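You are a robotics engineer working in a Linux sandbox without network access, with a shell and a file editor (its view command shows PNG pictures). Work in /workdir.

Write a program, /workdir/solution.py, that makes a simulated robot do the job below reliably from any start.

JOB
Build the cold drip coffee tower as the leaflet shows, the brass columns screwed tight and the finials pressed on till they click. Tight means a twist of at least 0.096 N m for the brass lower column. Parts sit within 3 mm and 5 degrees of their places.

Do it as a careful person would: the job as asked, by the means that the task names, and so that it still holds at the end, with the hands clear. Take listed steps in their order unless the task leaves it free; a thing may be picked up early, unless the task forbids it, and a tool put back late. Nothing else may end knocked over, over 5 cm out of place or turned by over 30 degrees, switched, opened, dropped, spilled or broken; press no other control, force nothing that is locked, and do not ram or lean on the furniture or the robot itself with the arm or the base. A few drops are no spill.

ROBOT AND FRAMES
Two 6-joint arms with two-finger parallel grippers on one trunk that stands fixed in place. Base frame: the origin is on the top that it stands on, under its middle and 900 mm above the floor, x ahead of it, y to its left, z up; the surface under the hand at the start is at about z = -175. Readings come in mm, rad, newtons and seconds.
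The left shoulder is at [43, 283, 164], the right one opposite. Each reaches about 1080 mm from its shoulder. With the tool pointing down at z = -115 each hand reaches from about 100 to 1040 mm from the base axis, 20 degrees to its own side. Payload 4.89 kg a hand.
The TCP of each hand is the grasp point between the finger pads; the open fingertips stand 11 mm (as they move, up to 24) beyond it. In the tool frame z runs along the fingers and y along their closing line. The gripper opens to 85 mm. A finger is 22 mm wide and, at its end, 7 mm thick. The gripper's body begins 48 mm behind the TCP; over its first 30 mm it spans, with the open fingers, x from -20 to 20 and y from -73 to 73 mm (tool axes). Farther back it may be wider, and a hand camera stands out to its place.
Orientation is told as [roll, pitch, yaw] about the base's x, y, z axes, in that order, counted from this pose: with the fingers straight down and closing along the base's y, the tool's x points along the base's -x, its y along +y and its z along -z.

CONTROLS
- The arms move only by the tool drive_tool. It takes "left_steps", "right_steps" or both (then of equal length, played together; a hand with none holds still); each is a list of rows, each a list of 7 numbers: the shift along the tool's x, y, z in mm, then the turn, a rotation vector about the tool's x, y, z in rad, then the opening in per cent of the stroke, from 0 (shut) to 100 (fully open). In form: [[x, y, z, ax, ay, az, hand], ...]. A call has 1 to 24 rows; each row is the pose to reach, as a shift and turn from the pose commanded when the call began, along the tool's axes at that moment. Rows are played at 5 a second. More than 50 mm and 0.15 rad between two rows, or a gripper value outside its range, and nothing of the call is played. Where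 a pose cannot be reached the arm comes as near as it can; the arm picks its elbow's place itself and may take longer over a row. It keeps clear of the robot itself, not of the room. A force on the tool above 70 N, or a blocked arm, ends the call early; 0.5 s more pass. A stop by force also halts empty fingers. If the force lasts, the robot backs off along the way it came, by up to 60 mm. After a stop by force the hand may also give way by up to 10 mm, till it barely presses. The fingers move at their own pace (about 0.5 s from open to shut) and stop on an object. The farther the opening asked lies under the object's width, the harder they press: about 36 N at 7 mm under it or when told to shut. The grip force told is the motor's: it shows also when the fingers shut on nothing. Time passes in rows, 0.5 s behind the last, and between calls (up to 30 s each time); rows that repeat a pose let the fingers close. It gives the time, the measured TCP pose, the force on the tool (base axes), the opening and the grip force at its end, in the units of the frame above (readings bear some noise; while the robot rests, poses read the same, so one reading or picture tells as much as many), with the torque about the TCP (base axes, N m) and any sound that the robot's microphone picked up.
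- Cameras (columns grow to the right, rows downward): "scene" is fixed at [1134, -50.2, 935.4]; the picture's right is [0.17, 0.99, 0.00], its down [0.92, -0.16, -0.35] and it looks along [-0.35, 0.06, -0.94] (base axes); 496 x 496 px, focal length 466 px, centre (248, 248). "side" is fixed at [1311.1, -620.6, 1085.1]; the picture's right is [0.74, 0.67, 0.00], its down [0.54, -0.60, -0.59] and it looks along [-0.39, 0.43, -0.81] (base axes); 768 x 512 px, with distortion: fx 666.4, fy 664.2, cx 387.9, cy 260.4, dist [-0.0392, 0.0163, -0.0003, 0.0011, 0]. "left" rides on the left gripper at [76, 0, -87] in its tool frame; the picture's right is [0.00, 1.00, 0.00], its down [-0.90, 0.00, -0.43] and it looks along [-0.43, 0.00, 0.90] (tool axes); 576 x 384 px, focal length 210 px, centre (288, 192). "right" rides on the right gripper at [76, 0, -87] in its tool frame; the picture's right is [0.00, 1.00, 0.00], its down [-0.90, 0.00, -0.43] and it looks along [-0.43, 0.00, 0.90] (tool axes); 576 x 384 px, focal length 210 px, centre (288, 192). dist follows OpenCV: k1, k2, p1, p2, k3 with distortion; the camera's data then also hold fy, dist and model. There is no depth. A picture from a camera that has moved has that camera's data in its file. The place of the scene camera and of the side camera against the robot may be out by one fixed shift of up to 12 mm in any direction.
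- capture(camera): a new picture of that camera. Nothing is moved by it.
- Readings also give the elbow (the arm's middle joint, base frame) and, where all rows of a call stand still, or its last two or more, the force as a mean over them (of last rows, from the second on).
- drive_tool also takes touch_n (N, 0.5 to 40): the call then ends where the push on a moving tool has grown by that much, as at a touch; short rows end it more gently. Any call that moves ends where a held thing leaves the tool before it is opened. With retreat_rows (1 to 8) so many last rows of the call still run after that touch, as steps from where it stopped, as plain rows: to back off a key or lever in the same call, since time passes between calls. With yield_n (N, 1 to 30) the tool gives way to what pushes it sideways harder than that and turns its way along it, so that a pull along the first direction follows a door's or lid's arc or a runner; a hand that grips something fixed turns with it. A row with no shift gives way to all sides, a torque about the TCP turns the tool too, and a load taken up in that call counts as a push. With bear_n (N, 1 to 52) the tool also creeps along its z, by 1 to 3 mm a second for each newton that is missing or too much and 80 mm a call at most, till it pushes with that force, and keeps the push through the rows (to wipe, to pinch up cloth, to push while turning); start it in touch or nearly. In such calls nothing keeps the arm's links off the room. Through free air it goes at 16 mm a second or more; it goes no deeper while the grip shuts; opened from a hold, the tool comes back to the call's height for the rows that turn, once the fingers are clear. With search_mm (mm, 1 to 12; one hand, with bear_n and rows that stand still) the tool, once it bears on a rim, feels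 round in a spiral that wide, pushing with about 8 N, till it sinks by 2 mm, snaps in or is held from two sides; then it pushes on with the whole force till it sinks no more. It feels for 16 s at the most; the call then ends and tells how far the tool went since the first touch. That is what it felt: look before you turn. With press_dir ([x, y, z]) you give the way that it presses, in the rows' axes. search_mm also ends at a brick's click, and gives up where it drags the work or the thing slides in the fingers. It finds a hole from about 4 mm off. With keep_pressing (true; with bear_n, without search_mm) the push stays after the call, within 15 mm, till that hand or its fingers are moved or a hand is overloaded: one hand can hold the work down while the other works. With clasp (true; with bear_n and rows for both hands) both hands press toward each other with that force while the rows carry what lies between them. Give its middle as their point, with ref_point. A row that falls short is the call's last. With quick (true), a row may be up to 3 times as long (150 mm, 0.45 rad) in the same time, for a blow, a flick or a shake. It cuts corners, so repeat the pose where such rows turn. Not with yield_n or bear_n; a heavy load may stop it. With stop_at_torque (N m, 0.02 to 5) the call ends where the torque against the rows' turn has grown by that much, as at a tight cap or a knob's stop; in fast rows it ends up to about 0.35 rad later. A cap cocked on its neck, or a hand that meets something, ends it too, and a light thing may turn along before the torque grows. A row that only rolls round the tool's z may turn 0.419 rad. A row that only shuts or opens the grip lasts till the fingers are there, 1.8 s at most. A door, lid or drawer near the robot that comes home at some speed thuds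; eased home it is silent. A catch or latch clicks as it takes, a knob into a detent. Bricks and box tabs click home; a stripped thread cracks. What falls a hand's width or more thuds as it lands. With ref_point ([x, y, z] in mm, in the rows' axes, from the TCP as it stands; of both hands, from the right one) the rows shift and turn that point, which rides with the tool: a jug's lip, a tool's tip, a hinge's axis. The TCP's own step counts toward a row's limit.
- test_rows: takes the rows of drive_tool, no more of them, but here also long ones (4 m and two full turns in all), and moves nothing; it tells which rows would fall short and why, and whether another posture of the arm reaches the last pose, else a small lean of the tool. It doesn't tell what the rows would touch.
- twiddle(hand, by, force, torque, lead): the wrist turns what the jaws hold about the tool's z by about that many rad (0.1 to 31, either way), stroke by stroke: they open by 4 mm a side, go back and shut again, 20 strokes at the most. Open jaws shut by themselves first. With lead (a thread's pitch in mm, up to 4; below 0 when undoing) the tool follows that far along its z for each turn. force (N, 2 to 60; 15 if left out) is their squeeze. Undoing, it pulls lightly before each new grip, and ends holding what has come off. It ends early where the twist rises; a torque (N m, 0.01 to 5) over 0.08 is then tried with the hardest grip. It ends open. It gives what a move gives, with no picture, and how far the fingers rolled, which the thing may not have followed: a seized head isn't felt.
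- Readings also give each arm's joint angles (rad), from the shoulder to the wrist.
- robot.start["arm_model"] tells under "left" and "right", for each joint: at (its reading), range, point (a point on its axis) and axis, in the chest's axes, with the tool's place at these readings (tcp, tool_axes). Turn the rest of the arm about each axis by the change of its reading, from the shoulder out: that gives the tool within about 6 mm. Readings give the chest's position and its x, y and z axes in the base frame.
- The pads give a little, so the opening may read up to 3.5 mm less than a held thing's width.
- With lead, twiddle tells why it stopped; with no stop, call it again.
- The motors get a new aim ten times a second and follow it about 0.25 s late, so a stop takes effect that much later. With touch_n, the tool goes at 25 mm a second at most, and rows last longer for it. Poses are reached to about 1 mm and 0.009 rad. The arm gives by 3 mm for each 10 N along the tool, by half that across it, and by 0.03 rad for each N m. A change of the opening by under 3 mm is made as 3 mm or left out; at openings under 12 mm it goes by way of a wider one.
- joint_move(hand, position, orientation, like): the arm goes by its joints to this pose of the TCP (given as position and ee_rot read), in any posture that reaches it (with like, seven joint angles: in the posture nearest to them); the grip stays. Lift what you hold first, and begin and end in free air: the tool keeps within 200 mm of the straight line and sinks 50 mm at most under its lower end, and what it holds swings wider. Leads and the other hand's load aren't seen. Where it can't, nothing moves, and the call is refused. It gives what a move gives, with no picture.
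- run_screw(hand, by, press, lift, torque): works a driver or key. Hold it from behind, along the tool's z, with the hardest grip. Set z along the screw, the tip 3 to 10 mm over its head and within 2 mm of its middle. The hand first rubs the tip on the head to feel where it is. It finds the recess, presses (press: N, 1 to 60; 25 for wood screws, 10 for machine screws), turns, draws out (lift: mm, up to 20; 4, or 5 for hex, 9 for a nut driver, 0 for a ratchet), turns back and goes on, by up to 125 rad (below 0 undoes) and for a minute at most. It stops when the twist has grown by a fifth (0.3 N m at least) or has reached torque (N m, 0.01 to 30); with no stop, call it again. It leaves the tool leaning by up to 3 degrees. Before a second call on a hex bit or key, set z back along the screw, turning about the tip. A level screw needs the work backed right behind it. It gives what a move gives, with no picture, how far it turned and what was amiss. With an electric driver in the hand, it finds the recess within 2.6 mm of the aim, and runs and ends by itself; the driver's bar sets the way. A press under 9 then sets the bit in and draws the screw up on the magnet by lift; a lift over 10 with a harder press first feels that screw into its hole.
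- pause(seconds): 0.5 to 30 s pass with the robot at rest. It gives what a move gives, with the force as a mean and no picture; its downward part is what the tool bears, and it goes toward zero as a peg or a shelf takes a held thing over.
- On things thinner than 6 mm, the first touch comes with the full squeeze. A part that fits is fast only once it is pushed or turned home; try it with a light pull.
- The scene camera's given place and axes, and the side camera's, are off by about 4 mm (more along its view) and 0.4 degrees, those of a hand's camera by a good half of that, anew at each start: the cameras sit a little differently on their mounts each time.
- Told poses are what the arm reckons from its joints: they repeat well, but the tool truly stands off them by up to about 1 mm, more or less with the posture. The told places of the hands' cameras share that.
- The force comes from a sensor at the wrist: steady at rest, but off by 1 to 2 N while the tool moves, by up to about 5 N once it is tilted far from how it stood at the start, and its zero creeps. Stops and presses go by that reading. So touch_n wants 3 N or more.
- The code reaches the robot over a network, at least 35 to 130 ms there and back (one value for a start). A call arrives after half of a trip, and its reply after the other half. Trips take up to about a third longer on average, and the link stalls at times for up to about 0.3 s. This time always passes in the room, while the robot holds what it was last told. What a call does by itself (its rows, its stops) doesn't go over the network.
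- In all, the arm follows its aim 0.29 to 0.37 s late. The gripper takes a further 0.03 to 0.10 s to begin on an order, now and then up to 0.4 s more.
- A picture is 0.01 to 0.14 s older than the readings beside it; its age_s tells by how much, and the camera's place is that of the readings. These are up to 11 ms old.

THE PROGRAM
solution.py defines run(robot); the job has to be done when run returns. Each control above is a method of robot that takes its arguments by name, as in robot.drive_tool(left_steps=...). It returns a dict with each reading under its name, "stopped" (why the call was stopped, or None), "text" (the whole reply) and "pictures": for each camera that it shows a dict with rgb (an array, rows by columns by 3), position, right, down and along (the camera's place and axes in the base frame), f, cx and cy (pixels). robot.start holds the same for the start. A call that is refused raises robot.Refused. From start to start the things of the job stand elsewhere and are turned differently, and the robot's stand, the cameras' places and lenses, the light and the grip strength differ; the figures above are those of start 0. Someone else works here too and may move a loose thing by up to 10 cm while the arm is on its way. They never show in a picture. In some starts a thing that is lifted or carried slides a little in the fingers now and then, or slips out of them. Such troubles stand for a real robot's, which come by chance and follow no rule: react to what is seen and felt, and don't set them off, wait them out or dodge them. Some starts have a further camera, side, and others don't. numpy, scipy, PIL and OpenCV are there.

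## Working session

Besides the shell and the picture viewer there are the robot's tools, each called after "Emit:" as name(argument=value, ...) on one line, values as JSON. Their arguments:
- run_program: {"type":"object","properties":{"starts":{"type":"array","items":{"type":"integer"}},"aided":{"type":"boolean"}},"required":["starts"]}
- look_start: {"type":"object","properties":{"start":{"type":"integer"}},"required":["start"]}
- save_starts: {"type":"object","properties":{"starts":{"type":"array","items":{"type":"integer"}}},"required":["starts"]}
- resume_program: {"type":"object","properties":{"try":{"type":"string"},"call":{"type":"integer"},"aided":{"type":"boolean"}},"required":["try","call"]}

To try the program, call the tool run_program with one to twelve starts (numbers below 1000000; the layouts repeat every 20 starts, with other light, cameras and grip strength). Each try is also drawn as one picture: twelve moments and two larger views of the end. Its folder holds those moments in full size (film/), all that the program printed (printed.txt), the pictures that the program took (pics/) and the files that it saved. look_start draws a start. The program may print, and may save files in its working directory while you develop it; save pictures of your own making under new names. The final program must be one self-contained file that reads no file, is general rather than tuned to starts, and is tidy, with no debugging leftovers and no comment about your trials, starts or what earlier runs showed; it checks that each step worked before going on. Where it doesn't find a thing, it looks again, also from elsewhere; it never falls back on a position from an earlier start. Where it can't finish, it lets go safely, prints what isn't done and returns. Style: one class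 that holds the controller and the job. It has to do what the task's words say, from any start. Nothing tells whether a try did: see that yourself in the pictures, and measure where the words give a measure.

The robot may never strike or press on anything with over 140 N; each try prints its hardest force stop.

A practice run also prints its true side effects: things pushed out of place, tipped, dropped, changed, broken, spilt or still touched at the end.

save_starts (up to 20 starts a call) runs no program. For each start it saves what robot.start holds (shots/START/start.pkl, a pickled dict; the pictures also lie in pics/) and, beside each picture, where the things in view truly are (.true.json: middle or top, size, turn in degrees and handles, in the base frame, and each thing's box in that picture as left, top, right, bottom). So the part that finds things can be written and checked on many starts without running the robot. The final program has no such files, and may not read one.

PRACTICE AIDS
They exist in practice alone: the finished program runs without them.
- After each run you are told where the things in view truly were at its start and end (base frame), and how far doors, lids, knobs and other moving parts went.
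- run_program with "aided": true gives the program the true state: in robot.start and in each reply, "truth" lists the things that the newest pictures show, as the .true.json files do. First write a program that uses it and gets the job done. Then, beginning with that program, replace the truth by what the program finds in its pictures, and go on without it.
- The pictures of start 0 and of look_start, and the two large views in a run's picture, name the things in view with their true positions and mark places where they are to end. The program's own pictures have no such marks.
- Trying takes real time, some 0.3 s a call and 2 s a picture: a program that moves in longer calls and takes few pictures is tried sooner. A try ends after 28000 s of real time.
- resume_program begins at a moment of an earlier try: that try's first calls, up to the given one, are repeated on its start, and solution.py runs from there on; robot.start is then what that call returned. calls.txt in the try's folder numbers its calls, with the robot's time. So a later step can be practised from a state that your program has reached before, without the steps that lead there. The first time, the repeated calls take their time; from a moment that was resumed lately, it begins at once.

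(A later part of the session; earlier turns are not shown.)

```bash
cd /workdir && ls -la dev && cat dev/p1_shapes.py
```

```text
total 224
drwxr-xr-x 2 agent agent  4096 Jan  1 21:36 .
drwxr-xr-x 8 agent agent  4096 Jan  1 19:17 ..
-rw-r--r-- 1 agent agent   617 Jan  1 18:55 base.pkl
-rw-r--r-- 1 agent agent  1741 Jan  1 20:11 devfoot.py
-rw-r--r-- 1 agent agent  5082 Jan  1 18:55 dims.py
-rw-r--r-- 1 agent agent  3425 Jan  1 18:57 dims2.py
-rw-r--r-- 1 agent agent  2830 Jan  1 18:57 dims3.py
-rwxr-xr-x 1 agent agent   552 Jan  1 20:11 mk.sh
-rw-r--r-- 1 agent agent  1947 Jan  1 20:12 mock.py
-rw-r--r-- 1 agent agent  1425 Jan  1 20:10 off.py
-rw-r--r-- 1 agent agent 10361 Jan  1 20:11 p1_old.txt
-rw-r--r-- 1 agent agent 16734 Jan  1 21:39 p1_shapes.py
-rw-r--r-- 1 agent agent 10885 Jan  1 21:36 p1_v010.txt
-rw-r--r-- 1 agent agent 10040 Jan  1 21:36 p2_v010.txt
-rw-r--r-- 1 agent agent 12981 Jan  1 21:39 p2_vision.py
-rw-r--r-- 1 agent agent 20425 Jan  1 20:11 p3_old.txt
-rw-r--r-- 1 agent agent 25366 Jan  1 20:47 p3_robot.py
-rw-r--r-- 1 agent agent 25366 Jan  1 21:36 p3_v010.txt
-rw-r--r-- 1 agent agent   904 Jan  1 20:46 t2.py
-rw-r--r-- 1 agent agent   924 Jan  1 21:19 t_cal.py
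-rw-r--r-- 1 agent agent  1316 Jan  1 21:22 t_cal2.py
-rw-r--r-- 1 agent agent  1099 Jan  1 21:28 t_cent.py
-rw-r--r-- 1 agent agent  1867 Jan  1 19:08 t_detect.py
-rw-r--r-- 1 agent agent  1595 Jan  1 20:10 t_held.py
-rw-r--r-- 1 agent agent  1339 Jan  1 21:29 t_tray.py
-rw-r--r-- 1 agent agent  1494 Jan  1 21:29 t_tray2.py
"""Builds the cold drip coffee tower, step by step as its leaflet shows.

Parts are found by fitting their known outlines to the hand cameras' pictures. Lengths are in
mm, angles in rad; a pose is a position p and a rotation matrix R in the robot's base frame.
"""
from functools import lru_cache
from types import SimpleNamespace as Record

import cv2
import numpy as np
from scipy.spatial.distance import cdist
from scipy.spatial.transform import Rotation

UP = np.array([0.0, 0.0, 1.0])
TOOL_DOWN = np.diag([-1.0, 1.0, -1.0])
TABLE_Z = -175.0
TRAY_FLOOR = 4.0
TRAY_SIZE = np.array([303.0, 264.0, 13.4])
COLUMN_CIRCLE = 60.0
THIRD = 2 * np.pi / 3


# ---------------------------------------------------------------- geometry

def turn(rotvec):
    return Rotation.from_rotvec(rotvec).as_matrix()


def spin(angle):
    return turn(angle * UP)


def unit(vector):
    return vector / (np.linalg.norm(vector) + 1e-9)


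def bearing(vector):
    return np.arctan2(vector[1], vector[0])


def heading(R):
    return bearing(R[:, 0])


def tilt(R):
    return np.arccos(np.clip(R[2, 2], -1, 1))


def leaning(azimuth, angle):
    """The turn that leans the upright by the angle toward the azimuth."""
    return spin(azimuth) @ turn([0, angle, 0])


def at_height(p, z):
    return np.array([p[0], p[1], z])


def level_distance(a, b):
    return np.hypot(a[0] - b[0], a[1] - b[1])


def wrap(angle, period=2 * np.pi):
    return (angle + period / 2) % period - period / 2


def radial(angle):
    return np.stack([np.cos(angle), np.sin(angle), np.zeros_like(angle)], axis=-1)


def arc(centre, r, start=0.0, end=2 * np.pi):
    """Points and tangents of a level arc."""
    n = int(np.clip(r * (end - start) / 2.5, 10, 56))
    angles = start + (end - start) * (np.arange(n) + 0.5) / n
    return np.asarray(centre) + r * radial(angles), radial(angles + np.pi / 2)


def line(a, b):
    """Points and tangents of a straight edge."""
    a, b = np.asarray(a, float), np.asarray(b, float)
    length = np.linalg.norm(b - a)
    n = max(3, int(length / 3))
    return a + (b - a) * (np.arange(n)[:, None] + 0.5) / n, np.tile((b - a) / length, (n, 1))


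def ring(r, z, n=10):
    return r * radial(np.arange(n) * 2 * np.pi / n) + z * UP


def stack(*heights):
    return np.outer(heights, UP)


def rectangle(length, width, z, corner=0.0):
    """The four sides of a level rectangle, each cut short at its corners."""
    x, y = length / 2, width / 2
    return [edge for s in (-1, 1) for edge in (line((s * x, corner - y, z), (s * x, y - corner, z)),
                                               line((corner - x, s * y, z), (x - corner, s * y, z)))]


def grid(*axes):
    return np.stack(np.meshgrid(*axes, indexing="ij"), axis=-1).reshape(-1, len(axes))


def span(reach, step):
    return step * np.arange(-round(reach / step), round(reach / step) + 1)


# ---------------------------------------------------------------- the parts

def lathe(section, rims=(), at=(0, 0, 0), sides=True):
    """A turned solid: its (radius, height) section and the corners of it that show as rims."""
    section = np.array(section, float)
    radius, top = section.max(axis=0)
    solid = np.zeros((int(4 * top) + 8, int(8 * radius) + 16), np.uint8)
    middle = solid.shape[1] // 2
    for side in (-1, 1):
        cv2.fillPoly(solid, [np.int32(np.round(section * [4 * side, 4] + [middle, 4]))], 1)
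    solid = cv2.erode(solid, np.ones((5, 5), np.uint8))[:, middle:]
    walls = [(a, b) for a, b in zip(section, section[1:]) if sides and b[1] > a[1] + 4]
    levels = [level for a, b in zip(section, section[1:])
              for level in np.linspace(a, b, int(np.linalg.norm(b - a) / 5) + 2)[1:]]
    return Record(section=section, rims=section[list(rims)], walls=walls, solid=solid > 0,
                  skin=np.vstack([ring(r, z, 8 + int(r)) for r, z in levels]) + at,
                  at=np.array(at, float), radius=radius, top=top)


def resting_tilts(piece):
    """The tilts at which a turned solid can lie on a flat top, and the one at which it tips over."""
    rows, radii = np.nonzero(piece.solid)
    r, z = (piece.section - [0, np.average(rows, weights=radii + 0.5) / 4 - 1]).T
    tilts = np.radians(np.arange(181))
    lift = (np.outer(np.sin(tilts), r) - np.outer(np.cos(tilts), z)).max(axis=1)
    lowest = [k for k in range(181) if lift[k] == lift[max(k - 8, 0):k + 9].min()]
    return tilts[lowest], tilts[np.argmax(np.diff(lift) < 0)]


def shape(pieces, colour, core, curves=(), period=None, rest=TRAY_FLOOR, clear=False):
    """colour: HSV bounds of the points in core; period: the turn after which it looks the same;
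    rest: how high over the table its underside waits; clear: what lies behind it shows through."""
    body = pieces[0]
    widest = body.section[body.section[:, 0] > body.radius - 0.5, 1]
    tilts, tipping = resting_tilts(body)
    return Record(pieces=pieces, colour=colour, core=np.array(core, float), curves=list(curves),
                  period=period, rest=rest, clear=clear, tilts=[0.0] if period else tilts,
                  tipping=tipping, waist=widest.mean(), skin=np.vstack([s.skin for s in pieces]),
                  height=max(s.at[2] + s.top for s in pieces),
                  radius=max(np.hypot(*s.at[:2]) + s.radius for s in pieces))


def edges_only(curves):
    return Record(pieces=[], curves=curves, period=2 * np.pi, height=0.0)


def column_places():
    return COLUMN_CIRCLE * radial(THIRD * np.arange(3))


def column(shoulder, top, colour):
    section = [(0, 0), (8.8, 0), (8.8, shoulder), (4.7, shoulder), (4.7, top - 2), (3, top), (0, top)]
    return shape([lathe(section, (1, 2, 4))], colour, stack(*np.linspace(5, top - 8, 14)))


def base_shape():
    plate = lathe([(0, 0), (82, 0), (82, 18), (80, 20), (0, 20)], sides=False)
    collar = lathe([(30.3, 0), (36, 0), (36, 6), (32.3, 6)], (0, 1, 2, 3), (0, 0, 20))
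    studs = [lathe([(0, 0), (3, 0), (3, 11), (2, 12), (0, 12)], (1, 2), at + 20 * UP)
             for at in column_places()]
    label = [(points - [60, 0, 0], tangents) for points, tangents in rectangle(13.2, 50.2, 20.3)]
    return shape([plate, collar] + studs, ((28, 55), (0.1, 0.6), (0.55, 1)), ring(34.2, 26, 16),
                 label, 2 * np.pi, 0.0)


def shelf_shape():
    pieces = [lathe([(18.7, 0), (41, 0), (41, 8), (18.7, 8)], (3,), sides=False)]
    curves = []
    for k, at in enumerate(column_places()):
        angle, out, side = k * THIRD, at / COLUMN_CIRCLE, 13.4 * radial(k * THIRD + np.pi / 2)
        pieces.append(lathe([(5.4, 0), (13.4, 0), (13.4, 8), (5.4, 8)], (3,), at, False))
        pieces.append(lathe([(0, 0), (10, 0), (10, 8), (0, 8)], (), 44 * out, False))
        curves += [arc(at + 8 * UP, 13.4, angle - 1.5, angle + 1.5),
                   arc(8 * UP, 41, angle + 0.37, angle + THIRD - 0.37)]
        curves += [line(40 * out + s * side + 8 * UP, at + s * side + 8 * UP) for s in (-1, 1)]
    return shape(pieces, WALNUT, ring(30, 8, 12), curves, THIRD, TRAY_FLOOR + 12)


WALNUT = ((14, 34), (0.26, 0.62), (0.15, 0.85))
BRASS = ((33, 64), (0.42, 1), (0.2, 1))
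SHAPES = {
    "base": base_shape(),
    "shelf": shelf_shape(),
    "tray": edges_only([edge for d in (-3, 3) for edge in rectangle(*TRAY_SIZE + [d, d, 0], 18)]),
    "brass column": column(95, 116, BRASS),
    "black column": column(80, 97, ((-180, 360), (0, 0.42), (0, 0.55))),
    "finial": shape(
        [lathe([(0, 0), (9.3, 0), (9.3, 15.7), (4.9, 20.3), (0, 20.3)], (1, 2, 3))],
        ((33, 64), (0.33, 1), (0.2, 1)), np.vstack([ring(6, 5, 5), ring(6, 14, 5)])),
    "carafe": shape(
        [lathe([(0, 0), (29.5, 0), (29.5, 37), (21, 55), (21, 65), (17.5, 65), (17.5, 55), (0, 55)],
               (1, 4, 5))],
        ((-180, 360), (0, 0.3), (0.42, 1)), np.vstack([ring(19, 65), ring(12, 50, 5)]), clear=True),
    "funnel": shape(
        [lathe([(0, 0), (15, 0), (16, 8), (23.5, 8), (23.5, 20), (20.4, 20), (5, 3), (0, 3)],
               (1, 3, 4, 5))],
        ((212, 232), (0.48, 1), (0.15, 1)), np.vstack([ring(19, 18), ring(11, 12, 5)])),
    "cup": shape(
        [lathe([(0, 0), (17, 0), (17, 13.5), (26.6, 13.5), (27, 59), (24, 59), (24, 17.5), (0, 17.5)],
               (1, 3, 4, 5))],
        ((16, 38), (0.47, 1), (0.25, 1)), np.vstack([ring(16, 22), ring(16, 42)]), clear=True),
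    "chamber": shape(
        [lathe([(0, 0), (17, 0), (17, 13.5), (29.5, 13.5), (29.5, 70), (26.5, 70), (26.5, 17.5),
                (0, 17.5)], (1, 3, 4, 5))],
        ((198, 216), (0.26, 0.64), (0.3, 1)), np.vstack([ring(18, 22), ring(18, 50)]), clear=True),
    "valve": shape(
        [lathe([(0, 0), (11, 0), (11, 11), (5.8, 11), (5.8, 42), (4.8, 43), (0, 43)], (1, 2, 4))],
        ((-15, 12), (0.4, 1), (0.2, 1)), np.vstack([ring(7, 7, 6), stack(16, 24, 32, 39)])),
    "filter": shape(
        [lathe([(0, 0), (21.5, 0), (23, 1.5), (23, 5), (6, 5), (6, 31), (5, 32), (0, 32)],
               (2, 3, 5))],
        ((-180, 360), (0, 0.13), (0.74, 1)), ring(16, 5, 12)),
    "spreader": shape(
        [lathe([(0, 0), (23, 0), (23, 6), (27, 6), (27, 9), (7, 9), (7, 22), (6, 23), (0, 23)],
               (1, 3, 4, 5, 6))],
        ((-180, 360), (0, 0.17), (0.3, 1)), np.vstack([ring(23.5, 9), ring(15, 9)])),
    "lid": shape(
        [lathe([(0, 0), (25.5, 0), (25.5, 6), (29.5, 6), (29.5, 11), (9, 11), (9, 24), (7.5, 25.5),
                (0, 25.5)], (1, 3, 4, 5, 6))],
        WALNUT, np.vstack([ring(24, 11), ring(13, 11, 5)])),
}
TRAY_COLOURS = {"right": ((62, 0.12, 0.3), (140, 0.55, 1)), "left": ((150, 0.03, 0.25), (260, 0.3, 0.9))}


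def thing(kind, p, R=None):
    return Record(kind=kind, shape=SHAPES[kind], p=np.array(p, float),
                  R=np.eye(3) if R is None else R)


def moved(item, shift, R=None, about=None):
    """A copy of the thing, turned by R about a point (its own origin if none), then shifted."""
    R = np.eye(3) if R is None else R
    about = item.p if about is None else about
    return Record(**{**vars(item), "p": about + R @ (item.p - about) + shift, "R": R @ item.R})


def skin_of(item):
    return item.p + item.shape.skin @ item.R.T


def top_of(item):
    return skin_of(item)[:, 2].max()


def bottom_of(item):
    return skin_of(item)[:, 2].min()


def middle_of(item):
    return item.p + item.shape.height / 2 * item.R[:, 2]


def resting(kind, R, place):
    """A thing in the attitude R, its middle over the place and its lowest point level with it."""
    item = thing(kind, np.zeros(3), R)
    return moved(item, place - at_height(middle_of(item), bottom_of(item)))


def without(items, item):
    return [other for other in items if other is not item]


def behind(points, eye, piece):
    """Which of the points, given in the frame of the piece's part, it hides from the eye."""
    start = points - piece.at
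    ray = eye - points
    ray /= np.linalg.norm(ray, axis=1)[:, None]
    closest = (piece.top / 2 * UP - start)[:, None] @ ray[:, :, None]
    reach = np.hypot(piece.radius, piece.top / 2)
    near, far = np.maximum(closest[:, 0] - reach, 0.7), np.maximum(closest[:, 0] + reach, 0.7)
    path = start[:, None] + (near + (far - near) * np.linspace(0, 1, 40))[..., None] * ray[:, None]
    rows = np.clip(np.round(4 * path[..., 2]).astype(int) + 4, 0, piece.solid.shape[0] - 1)
    cols = np.minimum(np.round(4 * np.hypot(path[..., 0], path[..., 1])).astype(int),
                      piece.solid.shape[1] - 1)
    return piece.solid[rows, cols].any(axis=1)


def unhidden(points, eye, items):
    seen = np.ones(len(points), bool)
    for item in items:
        local, local_eye = (points - item.p) @ item.R, (eye - item.p) @ item.R
        for piece in item.shape.pieces:
            seen &= ~behind(local, local_eye, piece)
    return seen


def outline(item, eye, others=()):
    """Points and tangents of the thing's edges that can be seen from the eye."""
    curves = list(item.shape.curves)
    for piece in item.shape.pieces:
        curves += [arc(piece.at + z * UP, r) for r, z in piece.rims]
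        x, y, z = (eye - item.p) @ item.R - piece.at
        for (r0, z0), (r1, z1) in piece.walls:
            cos = (r0 + (z - z0) * (r1 - r0) / (z1 - z0)) / max(np.hypot(x, y), 1e-6)
            for side in (-1, 1) if abs(cos) < 1 else ():
                out = radial(np.arctan2(y, x) + side * np.arccos(cos))
                curves.append(line(piece.at + r0 * out + z0 * UP, piece.at + r1 * out + z1 * UP))
    points = np.vstack([c[0] for c in curves]) @ item.R.T + item.p
    tangents = np.vstack([c[1] for c in curves]) @ item.R.T
    seen = unhidden(points, eye, [item, *others])
    return points[seen], tangents[seen]


def merged(items, eye):
    """One rigid thing made of all the edges of the items that can be seen from the eye."""
    origin = items[0].p
    edges = [outline(item, eye, without(items, item)) for item in items]
    form = edges_only([(points - origin, tangents) for points, tangents in edges])
    return Record(shape=form, p=origin, R=np.eye(3))


# ---------------------------------------------------------------- the hand and its room

SIDE = {"left": 1, "right": -1}
OTHER = {"left": "right", "right": "left"}
STROKE = 85.0
SHOULDER = np.array([50.0, 283.0, 164.0])
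LENS = np.array([75.7, 0.0, -87.4])
LENS_AXES = np.array([[0, 1, 0], [-0.90264, 0, -0.43039], [-0.43039, 0, 0.90264]])
LENS_BOX = ((54, -22, -110), (100, 22, -66))


def tool_down(yaw, pitch=0.0):
    return leaning(yaw, pitch) @ TOOL_DOWN


def yaw_of(R):
    return heading(R @ TOOL_DOWN)


def finger_reach(opening):
    """How far the fingertips stand beyond the TCP at this opening."""
    return 24.2 - 57.15 + np.sqrt(57.15 ** 2 - (opening / 2 - 6) ** 2)


def finger_boxes(opening):
    """Boxes (low corner, high corner) in the tool's frame that hold the fingers and the palm."""
    tip, half = finger_reach(opening), opening / 2
    boxes = [((-20, -73, -100), (20, 73, -48))]
    for low, high in (((-11.5, half, tip - 40), (11.5, half + 7, tip)),
                      ((-7.5, half, tip - 40), (7.5, half + 14, tip - 5)),
                      ((-19.5, min(half, 8), -60), (19.5, half + 14, tip - 38)),
                      ((-14, half, -60), (14, half + 40, tip - 43))):
        boxes += [(low, high), ((low[0], -high[1], low[2]), (high[0], -low[1], high[2]))]
    return np.array(boxes, float)



@lru_cache
def gripper_balls(opening):
    """Balls (x, y, z, radius) in the tool's frame that make up the gripper and its camera."""
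    balls = [grid([0], [0], np.arange(-110, -240, -20), [42])]
    for low, high in np.concatenate([finger_boxes(opening), [LENS_BOX]]):
        box = grid(*[np.linspace(a, b, int((b - a) / 5) + 2) for a, b in zip(low, high)], [0])
        balls.append(box[((box[:, :3] == low) | (box[:, :3] == high)).any(axis=1)])
    return np.vstack(balls)


def wrist_joints(hand, p, R):
    """The middles of the wrist's three joints, from the tool's end on, and the shoulder."""
    shoulder, last = SHOULDER * [1, SIDE[hand], 1], p - 242 * R[:, 2]
    across = unit(np.cross(UP, last - shoulder))
    middle = last + 100 * unit(np.cross(across, R[:, 2]))
    return last, middle, middle + 127 * SIDE[hand] * across, shoulder


def within_reach(hand, p, R):
    _, middle, _, shoulder = wrist_joints(hand, p, R)
    return np.linalg.norm(middle - shoulder) < 795 and abs(yaw_of(R)) < 2.2


def hand_balls(hand, p, R, opening):
    """Balls (x, y, z, radius) that make up the gripper and the wrist at a pose."""
    balls = gripper_balls(opening).copy()
    balls[:, :3] = balls[:, :3] @ R.T + p
    last, middle, first, _ = wrist_joints(hand, p, R)
    wrist = np.vstack([np.linspace(last, middle, 3), np.linspace(middle, first, 4)])
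    return np.vstack([balls, np.column_stack([wrist, np.full(len(wrist), 58.0)])])


def posts_of(items):
    """Upright posts (x, y, radius, top) that hold the things."""
    posts = [np.zeros((0, 4))]
    for item in items:
        if tilt(item.R) > 0.1:
            posts.append(np.insert(skin_of(item), 2, 1.0, axis=1))
            continue
        for piece in item.shape.pieces:
            r, z = piece.section[piece.section[:, 0] > 0].T
            posts.append(np.insert(item.p + (piece.at + stack(*z)) @ item.R.T, 2, r, axis=1))
    return np.vstack(posts)


def clearance(balls, posts, enough=12.0):
    """The least gap between balls and posts, up to enough. A gap in height counts fourfold."""
    gap, lowest = enough, balls[:, 2] - balls[:, 3]
    for band in np.array_split(posts[np.argsort(posts[:, 3])], 8):
        low = lowest < band[:, 3].max(initial=-np.inf) + enough / 4
        aside = cdist(balls[low, :2], band[:, :2]) - band[:, 2] - balls[low, 3:]
        gap = np.maximum(aside, 4 * (lowest[low, None] - band[:, 3])).min(initial=gap)
    return gap
```

```bash
cd /workdir && cat dev/p2_vision.py
```

```text
# ---------------------------------------------------------------- pictures

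def make_view(picture, mount=np.zeros(6)):
    """Prepares a picture for fitting; mount is the shift and turn of the camera in its own axes."""
    rgb = picture["rgb"].astype(np.float32) / 255
    left, _, right = np.linalg.svd(np.array([picture[k] for k in ("right", "down", "along")]))
    lab = cv2.cvtColor(rgb, cv2.COLOR_RGB2Lab)
    soft = cv2.GaussianBlur(lab, (0, 0), 0.7)
    du, dv = (cv2.Sobel(soft, cv2.CV_32F, i, 1 - i, scale=1 / 8) for i in (1, 0))
    uu, vv, uv = (du * du).sum(axis=2), (dv * dv).sum(axis=2), (du * dv).sum(axis=2)
    hsv = cv2.cvtColor(cv2.GaussianBlur(rgb, (0, 0), 0.6), cv2.COLOR_RGB2HSV)
    hsv[..., 0] -= 360 * (hsv[..., 0] > 330)
    free = np.zeros(rgb.shape[:2], np.uint8)
    free[3:-3, 3:-3] = 1
    view = Record(told_eye=np.array(picture["position"], float), told_axes=left @ right,
                  f=picture["f"], centre=np.array([picture["cx"], picture["cy"]]) - 0.5,
                  lab=lab, hsv=hsv, free=free,
                  grain=np.dstack([uu - vv, 2 * uv]) / (uu + vv + 3.0)[..., None])
    return remounted(view, mount)


def remounted(view, mount):
    return Record(**{**vars(view), "eye": view.told_eye + mount[:3] @ view.told_axes,
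                     "axes": turn(mount[3:]) @ view.told_axes})


def project(view, points):
    seen = (points - view.eye) @ view.axes.T
    return view.centre + view.f * seen[..., :2] / np.maximum(seen[..., 2:], 5.0)


def on_level(view, uv, z):
    """Where the rays of pixels meet the level z."""
    rays = np.column_stack([(uv - view.centre) / view.f, np.ones(len(uv))]) @ view.axes
    return view.eye + rays * (z - view.eye[2]) / rays[:, 2:]


def normals(view, points, tangents):
    step = project(view, points + 0.1 * tangents) - project(view, points)
    step /= np.linalg.norm(step, axis=-1, keepdims=True) + 1e-9
    return step[..., ::-1] * [1, -1]


def pixels(image, uv):
    cols = np.clip(np.rint(uv[..., 0]), 0, image.shape[1] - 1).astype(int)
    rows = np.clip(np.rint(uv[..., 1]), 0, image.shape[0] - 1).astype(int)
    return image[rows, cols]


def cover(view, points):
    """Takes what lies behind the convex hull of the points out of the view."""
    hull = cv2.convexHull(np.int32(np.clip(project(view, points), -4000, 4000)))
    cv2.fillConvexPoly(view.free, hull, 0)
    cv2.polylines(view.free, [hull], True, 0, 3)


def cover_thing(view, item):
    for piece in item.shape.pieces:
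        cover(view, item.p + piece.skin @ item.R.T)


def rub_out(view, item):
    """Takes a known thing out of the view, but for a flat top on which something may lie."""
    if not item.shape.period:
        return cover_thing(view, item)
    for u, v in np.int32(np.clip(np.rint(project(view, outline(item, view.eye)[0])), -9, 4000)):
        cv2.circle(view.free, (u, v), 2, 0, -1)


def in_sight(view, item, others=()):
    """The share of the thing's outline that lies open in the view."""
    points = outline(item, view.eye, others)[0]
    return pixels(view.free, project(view, points)).sum() / max(len(outline(item, view.eye)[0]), 1)


def coloured(view, bounds):
    low, high = np.array(bounds, np.float32).T
    return ((view.hsv >= low) & (view.hsv <= high)).all(axis=2)


def edge_scores(view, points, tangents, shifts):
    """For each shift of an outline, how well the picture's edges run along it (up to 1)."""
    n = normals(view, points + shifts.mean(axis=0), tangents)
    wanted = np.column_stack([n[:, 0] ** 2 - n[:, 1] ** 2, 2 * n[:, 0] * n[:, 1]])
    uv = project(view, points + shifts[:, None])
    free = pixels(view.free, uv)
    agreement = (pixels(view.grain, uv) * wanted).sum(axis=2)
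    return (agreement * free).sum(axis=1) / np.maximum(free.sum(axis=1), 0.5 * len(points) + 1)


def nearest_edges(view, uv, n, reach):
    """Where an edge crosses the normal of each outline pixel, and which of them have one."""
    steps = np.arange(-reach - 0.75, reach + 0.76, 0.25)
    profile = 0
    for aside in (-1, 0, 1):
        at = uv[:, None] + steps[:, None] * n[:, None] + aside * (n[:, None, ::-1] * [1, -1])
        profile = profile + cv2.remap(view.lab, at.astype(np.float32), None, cv2.INTER_CUBIC) / 3
    slope, steps = np.linalg.norm(profile[:, 4:] - profile[:, :-4], axis=2), steps[3:-3]
    before, here, after = slope[:, :-2], slope[:, 1:-1], slope[:, 2:]
    merit = here * (here >= before) * (here > after) * np.exp(-0.5 * (steps / reach) ** 2)
    best = np.arange(len(uv)), merit.argmax(axis=1)
    bend = np.minimum(before[best] - 2 * here[best] + after[best], -1e-6)
    offset = steps[best[1]] + np.clip(0.125 * (before[best] - after[best]) / bend, -0.25, 0.25)
    return uv + offset[:, None] * n, merit[best] > 2.0


def solve(scene, spread, others=(), reaches=(3, 2, 1.5, 1.5)):
    """Fits outlines to edges. scene(x) lists (view, thing) pairs for the unknowns x, which are
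    expected within spread of zero. Returns x and the share of the outline that met an edge."""
    spread = np.asarray(spread, float)
    x, share = np.zeros(len(spread)), 0.0
    for reach in reaches:
        matches, total = [], 0
        for view, item in scene(x):
            points, tangents = outline(item, view.eye, others)
            seen = pixels(view.free, project(view, points)) > 0
            if seen.sum() < 12:
                return x, 0.0
            points, n = points[seen], normals(view, points[seen], tangents[seen])
            edges, found = nearest_edges(view, project(view, points), n, reach)
            matches.append(((points[found] - item.p) @ item.R, edges[found], n[found]))
            total += len(points)

        def misses(x):
            return np.concatenate([((project(view, local @ item.R.T + item.p) - edges) * n).sum(axis=1)
                                   for (view, item), (local, edges, n) in zip(scene(x), matches)])

        miss = misses(x)
        slopes = np.column_stack([misses(x + step) - miss for step in np.diag(spread / 100)]) * 100
        change = np.zeros(len(x))
        for _ in range(6):
            weight = 2.0 / (1 + ((miss + slopes @ change) / (0.25 * reach)) ** 2)
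            change = -np.linalg.solve((slopes.T * weight) @ slopes + np.eye(len(x)),
                                      (slopes.T * weight) @ miss + x / spread)
        x = x + change * spread
        share = (np.abs(miss + slopes @ change) < 0.7).sum() / total
    return x, share


def settle(views, item, freedoms, others=()):
    """Fits a thing's pose. freedoms: rows of (shift, rotation vector), each as long as expected."""
    freedoms = np.array(freedoms, float)

    def posed(x):
        return moved(item, x @ freedoms[:, :3], turn(x @ freedoms[:, 3:]), middle_of(item))

    x, share = solve(lambda x: [(view, posed(x)) for view in views], np.ones(len(freedoms)), others)
    return posed(x), share


def apart(view, item, other):
    """By how many pixels the outlines of two poses of a thing lie apart in the view."""
    points, tangents = outline(item, view.eye)
    steps = project(view, (points - item.p) @ item.R @ other.R.T + other.p) - project(view, points)
    across = np.abs((steps * normals(view, points, tangents)).sum(axis=1))
    return np.percentile(across * pixels(view.free, project(view, points)), 90)


STILL = np.zeros((1, 3))
ON_LEVEL = np.diag([3, 3, 0, 0, 0, 0.05])[[0, 1, 5]]
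ANY_WAY = np.diag([3, 3, 3, 0.1, 0.1, 0.1])


def level_shifts(reach, step):
    return grid(span(reach, step), span(reach, step), [0.0])


def best_shift(views, item, shifts, turns=STILL, others=()):
    """The thing at that shift and turn where its outline meets most edges, and its score."""
    best, best_score = item, -1.0
    for rotvec in turns:
        turned = moved(item, 0, turn(rotvec), middle_of(item))
        scores = np.mean([edge_scores(view, *outline(turned, view.eye, others), shifts)
                          for view in views], axis=0)
        if scores.max() > best_score:
            best, best_score = moved(turned, shifts[scores.argmax()]), scores.max()
    return best, best_score


def near(view, item, reach, others=()):
    """Roughly where the view shows a thing that is within reach of its last place."""
    turns = stack(*span(0.07, 0.035)) if item.shape.period else STILL
    return best_shift([view], item, level_shifts(reach, 1.0), turns, others)[0]


def follow(view, item, reach, others=()):
    """Fits a thing near its last place. Returns it and the share of its outline that was met."""
    return settle([view], near(view, item, reach, others), ON_LEVEL, others)


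def sight(view, item):
    """Fits a standing thing as one view shows it, however far off the camera's told place is."""
    ray = unit(item.p - view.eye)
    fits = [settle([view], near(view, moved(item, depth * ray), 10), [*ON_LEVEL, (*4 * ray, 0, 0, 0)])
            for depth in (-9, -3, 3, 9)]
    return max(fits, key=lambda fit: fit[1])[0]


def colour_share(view, item, shifts, mask):
    uv = project(view, item.shape.core @ item.R.T + item.p + shifts[:, None])
    free = pixels(view.free, uv)
    return (pixels(mask, uv) * free).sum(axis=1) / np.maximum(free.sum(axis=1), 0.6 * uv.shape[1])


def rated(views, item, others=(), freedoms=ON_LEVEL):
    """The thing fitted where it is, with the trust that the pictures give it (0 to 1)."""
    item, share = settle(views, item, freedoms, others)
    colour = np.mean([colour_share(view, item, STILL, coloured(view, item.shape.colour)) for view in views])
    score = best_shift(views, item, STILL, others=others)[1]
    item.trust = (1.0 if item.shape.clear else min(1.0, colour / 0.7)) * np.sqrt(share * max(score, 0.0))
    return item


def attitudes(kind, angle, z):
    """A thing resting at this tilt on the level z, turned to all sides."""
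    turns = int(np.clip(0.55 * SHAPES[kind].height, 20, 64)) if np.sin(angle) > 0.01 else 1
    return [resting(kind, leaning(2 * np.pi * k / turns, angle), z * UP) for k in range(turns)]


def detect(view, poses, centre, reach, most, by_colour=True):
    """The likeliest places, best first, within reach of the centre, of a thing in one of the poses."""
    form = poses[0].shape
    mask = coloured(view, form.colour) | (not by_colour)
    tile, hits = grid(np.arange(-24, 24, 2.0), np.arange(-24, 24, 2.0), [0.0]), [np.zeros((1, 5))]
    for k, pose in enumerate(poses):
        for middle in at_height(centre, 0) + level_shifts(reach, 48.0):
            item = moved(pose, middle)
            colour = colour_share(view, item, tile, mask)
            shifts, colour = tile[colour > 0.55], colour[colour > 0.55]
            if len(shifts):
                points, tangents = outline(item, view.eye)
                if form.period:
                    round_part = np.linalg.norm((points - item.p)[:, :2], axis=1) < 41.5
                    points, tangents = points[round_part], tangents[round_part]
                scores = edge_scores(view, points, tangents, shifts) * np.minimum(1, colour / 0.8)
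                hits.append(np.column_stack([scores, np.full(len(scores), k), middle + shifts])[scores > 0.2])
    hits, found = np.vstack(hits), []
    while len(found) < most and hits[:, 0].any():
        _, k, *place = hits[hits[:, 0].argmax()]
        hits[np.linalg.norm(hits[:, 2:] - place, axis=1) < form.radius + 4, 0] = 0
        turns = stack(*np.arange(0, form.period, 0.04)) if form.period else STILL
        item = best_shift([view], moved(poses[int(k)], place), level_shifts(2, 1.0), turns)[0]
        found.append(rated([view], item))
    return sorted(found, key=lambda item: -item.trust)


def standing(view, kind, table_z, most):
    """The likeliest places in the view of things of a kind that wait on the table."""
    poses = attitudes(kind, 0.0, table_z + SHAPES[kind].rest)
    return detect(view, poses, view.eye + [50, 0, 0], 240, most)


def refine(views, item, others):
    """Fits a thing that is only roughly known, in place and attitude, to several views."""
    wide, close = grid(span(16, 2), span(16, 2), span(24, 2)), grid(*[span(3, 1.5)] * 3)
    item = best_shift(views, item, wide, others=others)[0]
    for axis in np.vstack([np.eye(3), np.eye(3) / 2]):
        item = best_shift(views, item, close, np.outer(span(0.24, 0.08), axis), others)[0]
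    return rated(views, item, others, ANY_WAY)


def find_tray(view, bounds, table_z):
    """The tray of this colour, or None."""
    mask = np.uint8(coloured(view, bounds)) * view.free
    blobs, _ = cv2.findContours(mask, cv2.RETR_EXTERNAL, cv2.CHAIN_APPROX_NONE)
    if not blobs:
        return None
    border = on_level(view, max(blobs, key=cv2.contourArea)[:, 0], table_z + TRAY_SIZE[2])
    tray = thing("tray", [*cv2.minAreaRect(np.float32(border[:, :2]))[0], table_z])
    tray = best_shift([view], tray, level_shifts(33, 3), stack(*span(0.4, 0.02)))[0]
    tray, score = best_shift([view], tray, level_shifts(3, 0.5), stack(*span(0.02, 0.004)))
    return tray if score > 0.5 else None
```

```bash
cd /workdir && wc dev/p3_robot.py && sed -n 1,330p dev/p3_robot.py
```

```text
  548  3012 25366 dev/p3_robot.py

# ---------------------------------------------------------------- the job

LENS = np.array([75.7, 0.0, -87.4])
LENS_AXES = np.array([[0, 1, 0], [-0.90264, 0, -0.43039], [-0.43039, 0, 0.90264]])
LENS_BOX = ((52, -24, -110), (102, 24, -62))
STROKE = 85.0
SIDE = {"left": 1, "right": -1}
OTHER = {"left": "right", "right": "left"}
TWIST = 0.15
THREAD_PITCH = 1.1
TRUSTED = 0.55
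SEATED = 5.5
NUDGES = ((0, 0), (0, 0), (1.5, 0), (-1.5, 0), (0, 1.5), (0, -1.5))


def handling(hand, width, depth, entry, release=10.0, offset=0.0):
    """width, depth: what the fingers span and how far under the part's top their tips go;
    entry: how high over its seat the part can first touch; release: how far the fingers open;
    offset: the grip's distance from the part's axis."""
    return Record(hand=hand, width=width, depth=depth, entry=entry, release=release, offset=offset)


HANDLING = {
    "brass column": handling("right", 17.6, 55, 12),
    "carafe": handling("left", 42, 10, 7),
    "funnel": handling("right", 47, 9, 9, release=8),
    "shelf": handling("left", 26, 9, 21, release=8, offset=28.0),
    "cup": handling("left", 54, 22, 14),
    "filter": handling("right", 12, 12, 42, release=4),
    "spreader": handling("right", 14, 12, 7),
    "black column": handling("right", 17.6, 50, 14),
    "finial": handling("right", 18.6, 15, 10),
    "chamber": handling("left", 59, 22, 14),
    "valve": handling("left", 11.6, 14, 53, release=5),
    "lid": handling("right", 18, 12, 7),
}

# Each step: the part, the earlier steps that carry it (0 is the base), its height over their
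# undersides, and which of the base's three studs it takes, if any.
LEAFLET = (
    [("brass column", [0], 20, k) for k in range(3)]
    + [("carafe", [0], 20, None), ("funnel", [4], 57, None), ("shelf", [1, 2, 3], 95, None),
       ("cup", [6], -5.5, None), ("filter", [7], 17.5, None), ("spreader", [7], 53, None)]
    + [("black column", [k], 103, None) for k in (1, 2, 3)]
    + [("shelf", [10, 11, 12], 80, None)]
    + [("finial", [k], 88, None) for k in (10, 11, 12)]
    + [("chamber", [13], -5.5, None), ("valve", [17], 17.5, None), ("lid", [17], 64, None)]
)


def tool_down(yaw, pitch=0.0):
    return spin(yaw) @ turn([0, pitch, 0]) @ TOOL_DOWN


def yaw_of(R):
    return heading(R @ TOOL_DOWN)


def at_height(p, z):
    return np.array([p[0], p[1], z])


def top_of(item):
    return item.p[2] + item.shape.height


def clearance(p, R, opening, posts):
    """The least gap between a downward hand and upright posts, given as (x, y, radius, top)."""
    if not len(posts):
        return np.inf
    posts = np.array(posts)
    local = (posts[:, [0, 1, 3]] - p) @ R
    boxes = np.concatenate([finger_boxes(opening), [LENS_BOX]])[:, :, None]
    aside = np.maximum(np.maximum(boxes[:, 0] - local, local - boxes[:, 1])[..., :2], 0)
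    return np.maximum(np.linalg.norm(aside, axis=2) - posts[:, 2],
                      4 * (local[:, 2] - boxes[:, 1, :, 2])).min()


def posts_of(items):
    """Upright posts (x, y, radius, top) that hold the things."""
    posts = []
    for item in items:
        for piece in item.shape.pieces:
            for r, z in piece.section[piece.section[:, 0] > 0]:
                x, y, top = item.p + item.R @ (piece.at + z * UP)
                posts.append((x, y, r, top))
    return posts


def cover_thing(view, item):
    for piece in item.shape.pieces:
        hull = np.vstack([ring(r, z, 16) for r, z in piece.section]) + piece.at
        cover(view, hull @ item.R.T + item.p)


class TowerBuilder:
    """Drives the two arms and builds the tower."""

    def __init__(self, robot):
        self.robot = robot
        self.state = robot.start
        self.sounds = ""
        self.aim = {hand: self.pose(hand) for hand in SIDE}
        self.opening = {hand: STROKE for hand in SIDE}
        self.mount = {hand: np.zeros(6) for hand in SIDE}
        self.table_z = TABLE_Z
        self.loose = []
        self.tower = []
        self.rim = []
        self.held = None
        self.origin = None

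    # ------------------------------------------------------------ moving

    def act(self, control, **arguments):
        self.state = control(**arguments)
        self.sounds += str(self.state.get("heard", ""))
        return self.state["stopped"]

    def pose(self, hand):
        R = Rotation.from_euler("xyz", self.state[hand + "_ee_rot"]).as_matrix() @ TOOL_DOWN
        return np.array(self.state[hand + "_position"], float), R

    def width(self, hand):
        return self.state[hand + "_gripper_width"]

    def push(self, hand):
        return self.state[hand + "_wrist_force"][2]

    def drive(self, hand, stops, opening=None, pace=45.0, hold=0, **options):
        """Moves through poses (p, R) in straight lines. Returns why it stopped early, or None."""
        if opening is not None:
            self.opening[hand] = float(np.clip(opening, 0, STROKE))
        path, (p0, R0) = [], self.aim[hand]
        for p, R in stops:
            swing = Rotation.from_matrix(R0.T @ R).as_rotvec()
            n = int(np.ceil(max(1, np.linalg.norm(p - p0) / pace, np.linalg.norm(swing) / 0.145)))
            path += [(p0 + (p - p0) * k / n, R0 @ turn(swing * k / n)) for k in range(1, n + 1)]
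            p0, R0 = p, R
        path += path[-1:] * hold
        while path:
            part, path = path[:24], path[24:]
            p0, R0 = self.aim[hand]
            rows = [[*((p - p0) @ R0).tolist(), *Rotation.from_matrix(R0.T @ R).as_rotvec().tolist(),
                     100 * self.opening[hand] / STROKE] for p, R in part]
            stop = self.act(self.robot.drive_tool, **{hand + "_steps": rows}, **options)
            if not stop and np.linalg.norm(self.pose(hand)[0] - part[-1][0]) > 25:
                stop = "out of reach"
            self.aim[hand] = self.pose(hand) if stop else part[-1]
            if stop:
                return stop
        return None

    def rise(self, hand, height, **options):
        p, R = self.aim[hand]
        return self.drive(hand, [(at_height(p, height), R)], **options)

    def grip(self, hand, opening):
        self.drive(hand, [self.aim[hand]], opening)

    def travel(self, hand, p, R, over, **options):
        """Goes to a pose by way of the height over, turning the wrist through its middle."""
        start, start_R = self.aim[hand]
        level = max(over, min(start[2], p[2]))
        first, last = (at_height(q, max(q[2], level)) for q in (start, p))
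        halfway = (yaw_of(start_R) + yaw_of(R)) / 2
        stops = [(first, start_R)] if first[2] > start[2] + 1 else []
        if abs(yaw_of(start_R) - halfway) > 1.2:
            stops.append(((first + last) / 2, tool_down(halfway)))
        stops.append((last, R))
        if last[2] > p[2]:
            stops.append((p, R))
        return self.drive(hand, stops, **options)

    def press(self, hand, force, floor):
        """Pushes straight down in short steps, making up for the arm's give, until it bears
        the force, is down to the floor or has heard a click. Then it lets the push go."""
        (anchor, upright), rest = self.pose(hand), self.push(hand)
        for _ in range(20):
            (here, R), (p, aimed) = self.pose(hand), self.aim[hand]
            print("     press", (here - anchor).round(1), (p - anchor).round(1), np.round(self.state[hand + "_ee_rot"], 3), self.state[hand + "_wrist_force"], self.sounds)  # DBG
            if self.push(hand) - rest > force or here[2] < floor or "click" in self.sounds:
                break
            if self.drive(hand, [(p + at_height(anchor - here, -2.5), upright @ R.T @ aimed)], hold=1):
                break
        unloaded = self.pose(hand)[0][2] + 0.3
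        self.drive(hand, [(at_height(anchor, unloaded), upright)], pace=5, hold=1)

    def skyline(self):
        """The height of the tallest thing on the table."""
        return max([self.table_z + 125] + [top_of(item) for item in self.tower])

    def park(self, hand):
        p = np.array([660.0, SIDE[hand] * 430.0, 120.0])
        if np.linalg.norm(self.aim[hand][0] - p) > 5:
            self.travel(hand, p, tool_down(0), self.skyline() + 50)

    # ------------------------------------------------------------ seeing

    def look(self, hand):
        """A picture by the hand's camera, with the gripper covered and the tool's pose."""
        view = make_view(self.robot.capture(camera=hand)["pictures"][hand], self.mount[hand])
        view.R = view.told_axes.T @ LENS_AXES
        view.p = view.told_eye - view.R @ LENS
        self.aim[hand] = view.p, view.R
        for low, high in finger_boxes(self.width(hand)):
            cover(view, grid(*zip(low, high)) @ view.R.T + view.p)
        return view

    def look_from(self, hand, eye, yaw=0.0, pitch=0.0):
        R = tool_down(yaw, pitch)
        p = eye - R @ LENS
        self.travel(hand, p, R, min(self.skyline() + 40, max(p[2], self.aim[hand][0][2])),
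                    opening=STROKE, hold=1)
        return self.look(hand)

    def lookouts(self, hand):
        """Camera places from which to search the table, the hand's own side first."""
        height = max(self.table_z + 340, self.skyline() + 150)
        return [np.array([x, SIDE[hand] * y, height])
                for x, y in ((660, 310), (720, 400), (660, 60), (560, 450), (780, 200), (500, 250))]

    def find_base(self, hand):
        for eye in self.lookouts(hand)[2:] + self.lookouts(hand)[:2]:
            view = self.look_from(hand, eye)
            found = detect(view, "base", self.table_z, eye + [50, 0, 0], 240, 3)
            if found and found[0].trust > TRUSTED:
                return found[0], view
        raise RuntimeError("the base is not to be seen")

    def calibrate(self, hand):
        """Finds the base, and from several views of it how the hand's camera sits."""
        side = SIDE[hand]
        for _ in range(3):
            base, view = self.find_base(hand)
            views = [view]
            for yaw, pitch, back, height in ((-1.1 * side, 0, 25, 185), (0, 0.3, 65, 200),
                                             (0, -0.5, 120, 190), (1.1 * side, 0, 25, 185)):
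                views.append(self.look_from(hand, base.p - back * radial(yaw) + height * UP, yaw, pitch))
            base = track(views[-1], base)

            def scene(x):
                item = moved(base, x[6:9], spin(x[9]))
                return [(remounted(view, x[:6]), item) for view in views]

            spread = [2.5] * 3 + [0.005] * 3 + [5, 5, 0.7 if self.tower else 3, 0.05]
            x, share = solve(scene, spread, reaches=(6, 4, 3, 2, 1.5, 1.5))
            print(hand, "calibrated", x.round(4), share)  # DBG
            if share > 0.75:
                self.mount[hand] = x[:6]
                if not self.tower:
                    self.table_z = base.p[2] + x[8]
                self.tower = [scene(x)[0][1]]
                self.tower[0].p[2] = self.table_z
                return
        raise RuntimeError("the base could not be measured")

    def wanted(self, hand):
        """How many things of each kind the hand has still to fetch."""
        kinds = [step[0] for step in LEAFLET[len(self.tower) - 1:] if HANDLING[step[0]].hand == hand]
        return {kind: kinds.count(kind) for kind in kinds}

    def forget(self, hand):
        self.loose = [item for item in self.loose if HANDLING[item.kind].hand != hand]

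    def survey(self, hand, eye):
        """Looks for all that the hand has still to fetch, and notes where it stands."""
        view = self.look_from(hand, eye)
        for item in self.tower:
            cover_thing(view, item)
        wanted, seen = self.wanted(hand), []
        found = [item for kind, count in wanted.items()
                 for item in detect(view, kind, self.table_z, eye + [50, 0, 0], 230, count + 3)]
        for item in sorted(found, key=lambda item: -item.trust - item.shape.height / 1000):
            if item.trust > 0.45 and wanted[item.kind]:
                item = rated(view, item)
                if item.trust > 0.45:
                    wanted[item.kind] -= 1
                    seen.append(item)
                    cover_thing(view, item)
        self.forget(hand)
        self.loose += seen
        print("survey", hand, [(i.kind, i.p[:2].round(1).tolist(), round(float(i.trust), 2)) for i in seen])  # DBG
        if hand == "right":
            self.note_rim(view)

    def note_rim(self, view):
        """Notes the rim of the green tray, which stands in the way of low grips."""
        green = cv2.inRange(view.hsv, (62, 0.12, 0.3), (140, 0.55, 1))
        blobs, _ = cv2.findContours(green, cv2.RETR_EXTERNAL, cv2.CHAIN_APPROX_NONE)
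        self.rim = []
        if blobs:
            uv = cv2.convexHull(max(blobs, key=cv2.contourArea))[:, 0]
            rays = np.column_stack([(uv - view.centre) / view.f, np.ones(len(uv))]) @ view.axes
            top = self.table_z + 14
            corners = view.eye + rays * (top - view.eye[2]) / rays[:, 2:]
            for a, b in zip(corners, np.roll(corners, 1, axis=0)):
                if np.linalg.norm(a - b) > 1:
                    self.rim += [(x, y, 7.0, top) for x, y, _ in line(a, b)[0]]

    def find(self, hand, kind):
        """A loose thing of this kind, the one nearest to the base."""
        for eye in [None] + self.lookouts(hand):
            if eye is not None:
                self.survey(hand, eye)
            known = [item for item in self.loose if item.kind == kind]
            if known:
                return min(known, key=lambda item: np.linalg.norm(item.p - self.tower[0].p))
        raise RuntimeError(f"no {kind} is to be seen")

    def follow_tower(self, view):
        """Moves the whole known tower to where the view shows it. Returns whether it does."""
        whole = merged(self.tower, view.eye)
        seen, share = follow(view, whole, 5)
        print("  tower", (seen.p - whole.p).round(1), round(heading(seen.R), 3), round(share, 2))  # DBG
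        if share > 0.45:
            self.tower = [moved(item, seen.p - whole.p, seen.R, whole.p) for item in self.tower]
        return share > 0.45

    def follow_part(self, view, k):
        """Measures anew where a part of the tower stands. Returns whether it was seen."""
        item, share = follow(view, self.tower[k], 2, without(self.tower, self.tower[k]))
        print("  part", item.kind, item.p.round(1), (item.p - self.tower[k].p)[:2].round(1), round(heading(item.R), 3), round(share, 2))  # DBG
        if share > 0.45:
            self.tower[k] = item
        return share > 0.45

    def measure_held(self, view, sliding):
        """Measures how the held part lies in the tool's frame: just after the grip its height
```

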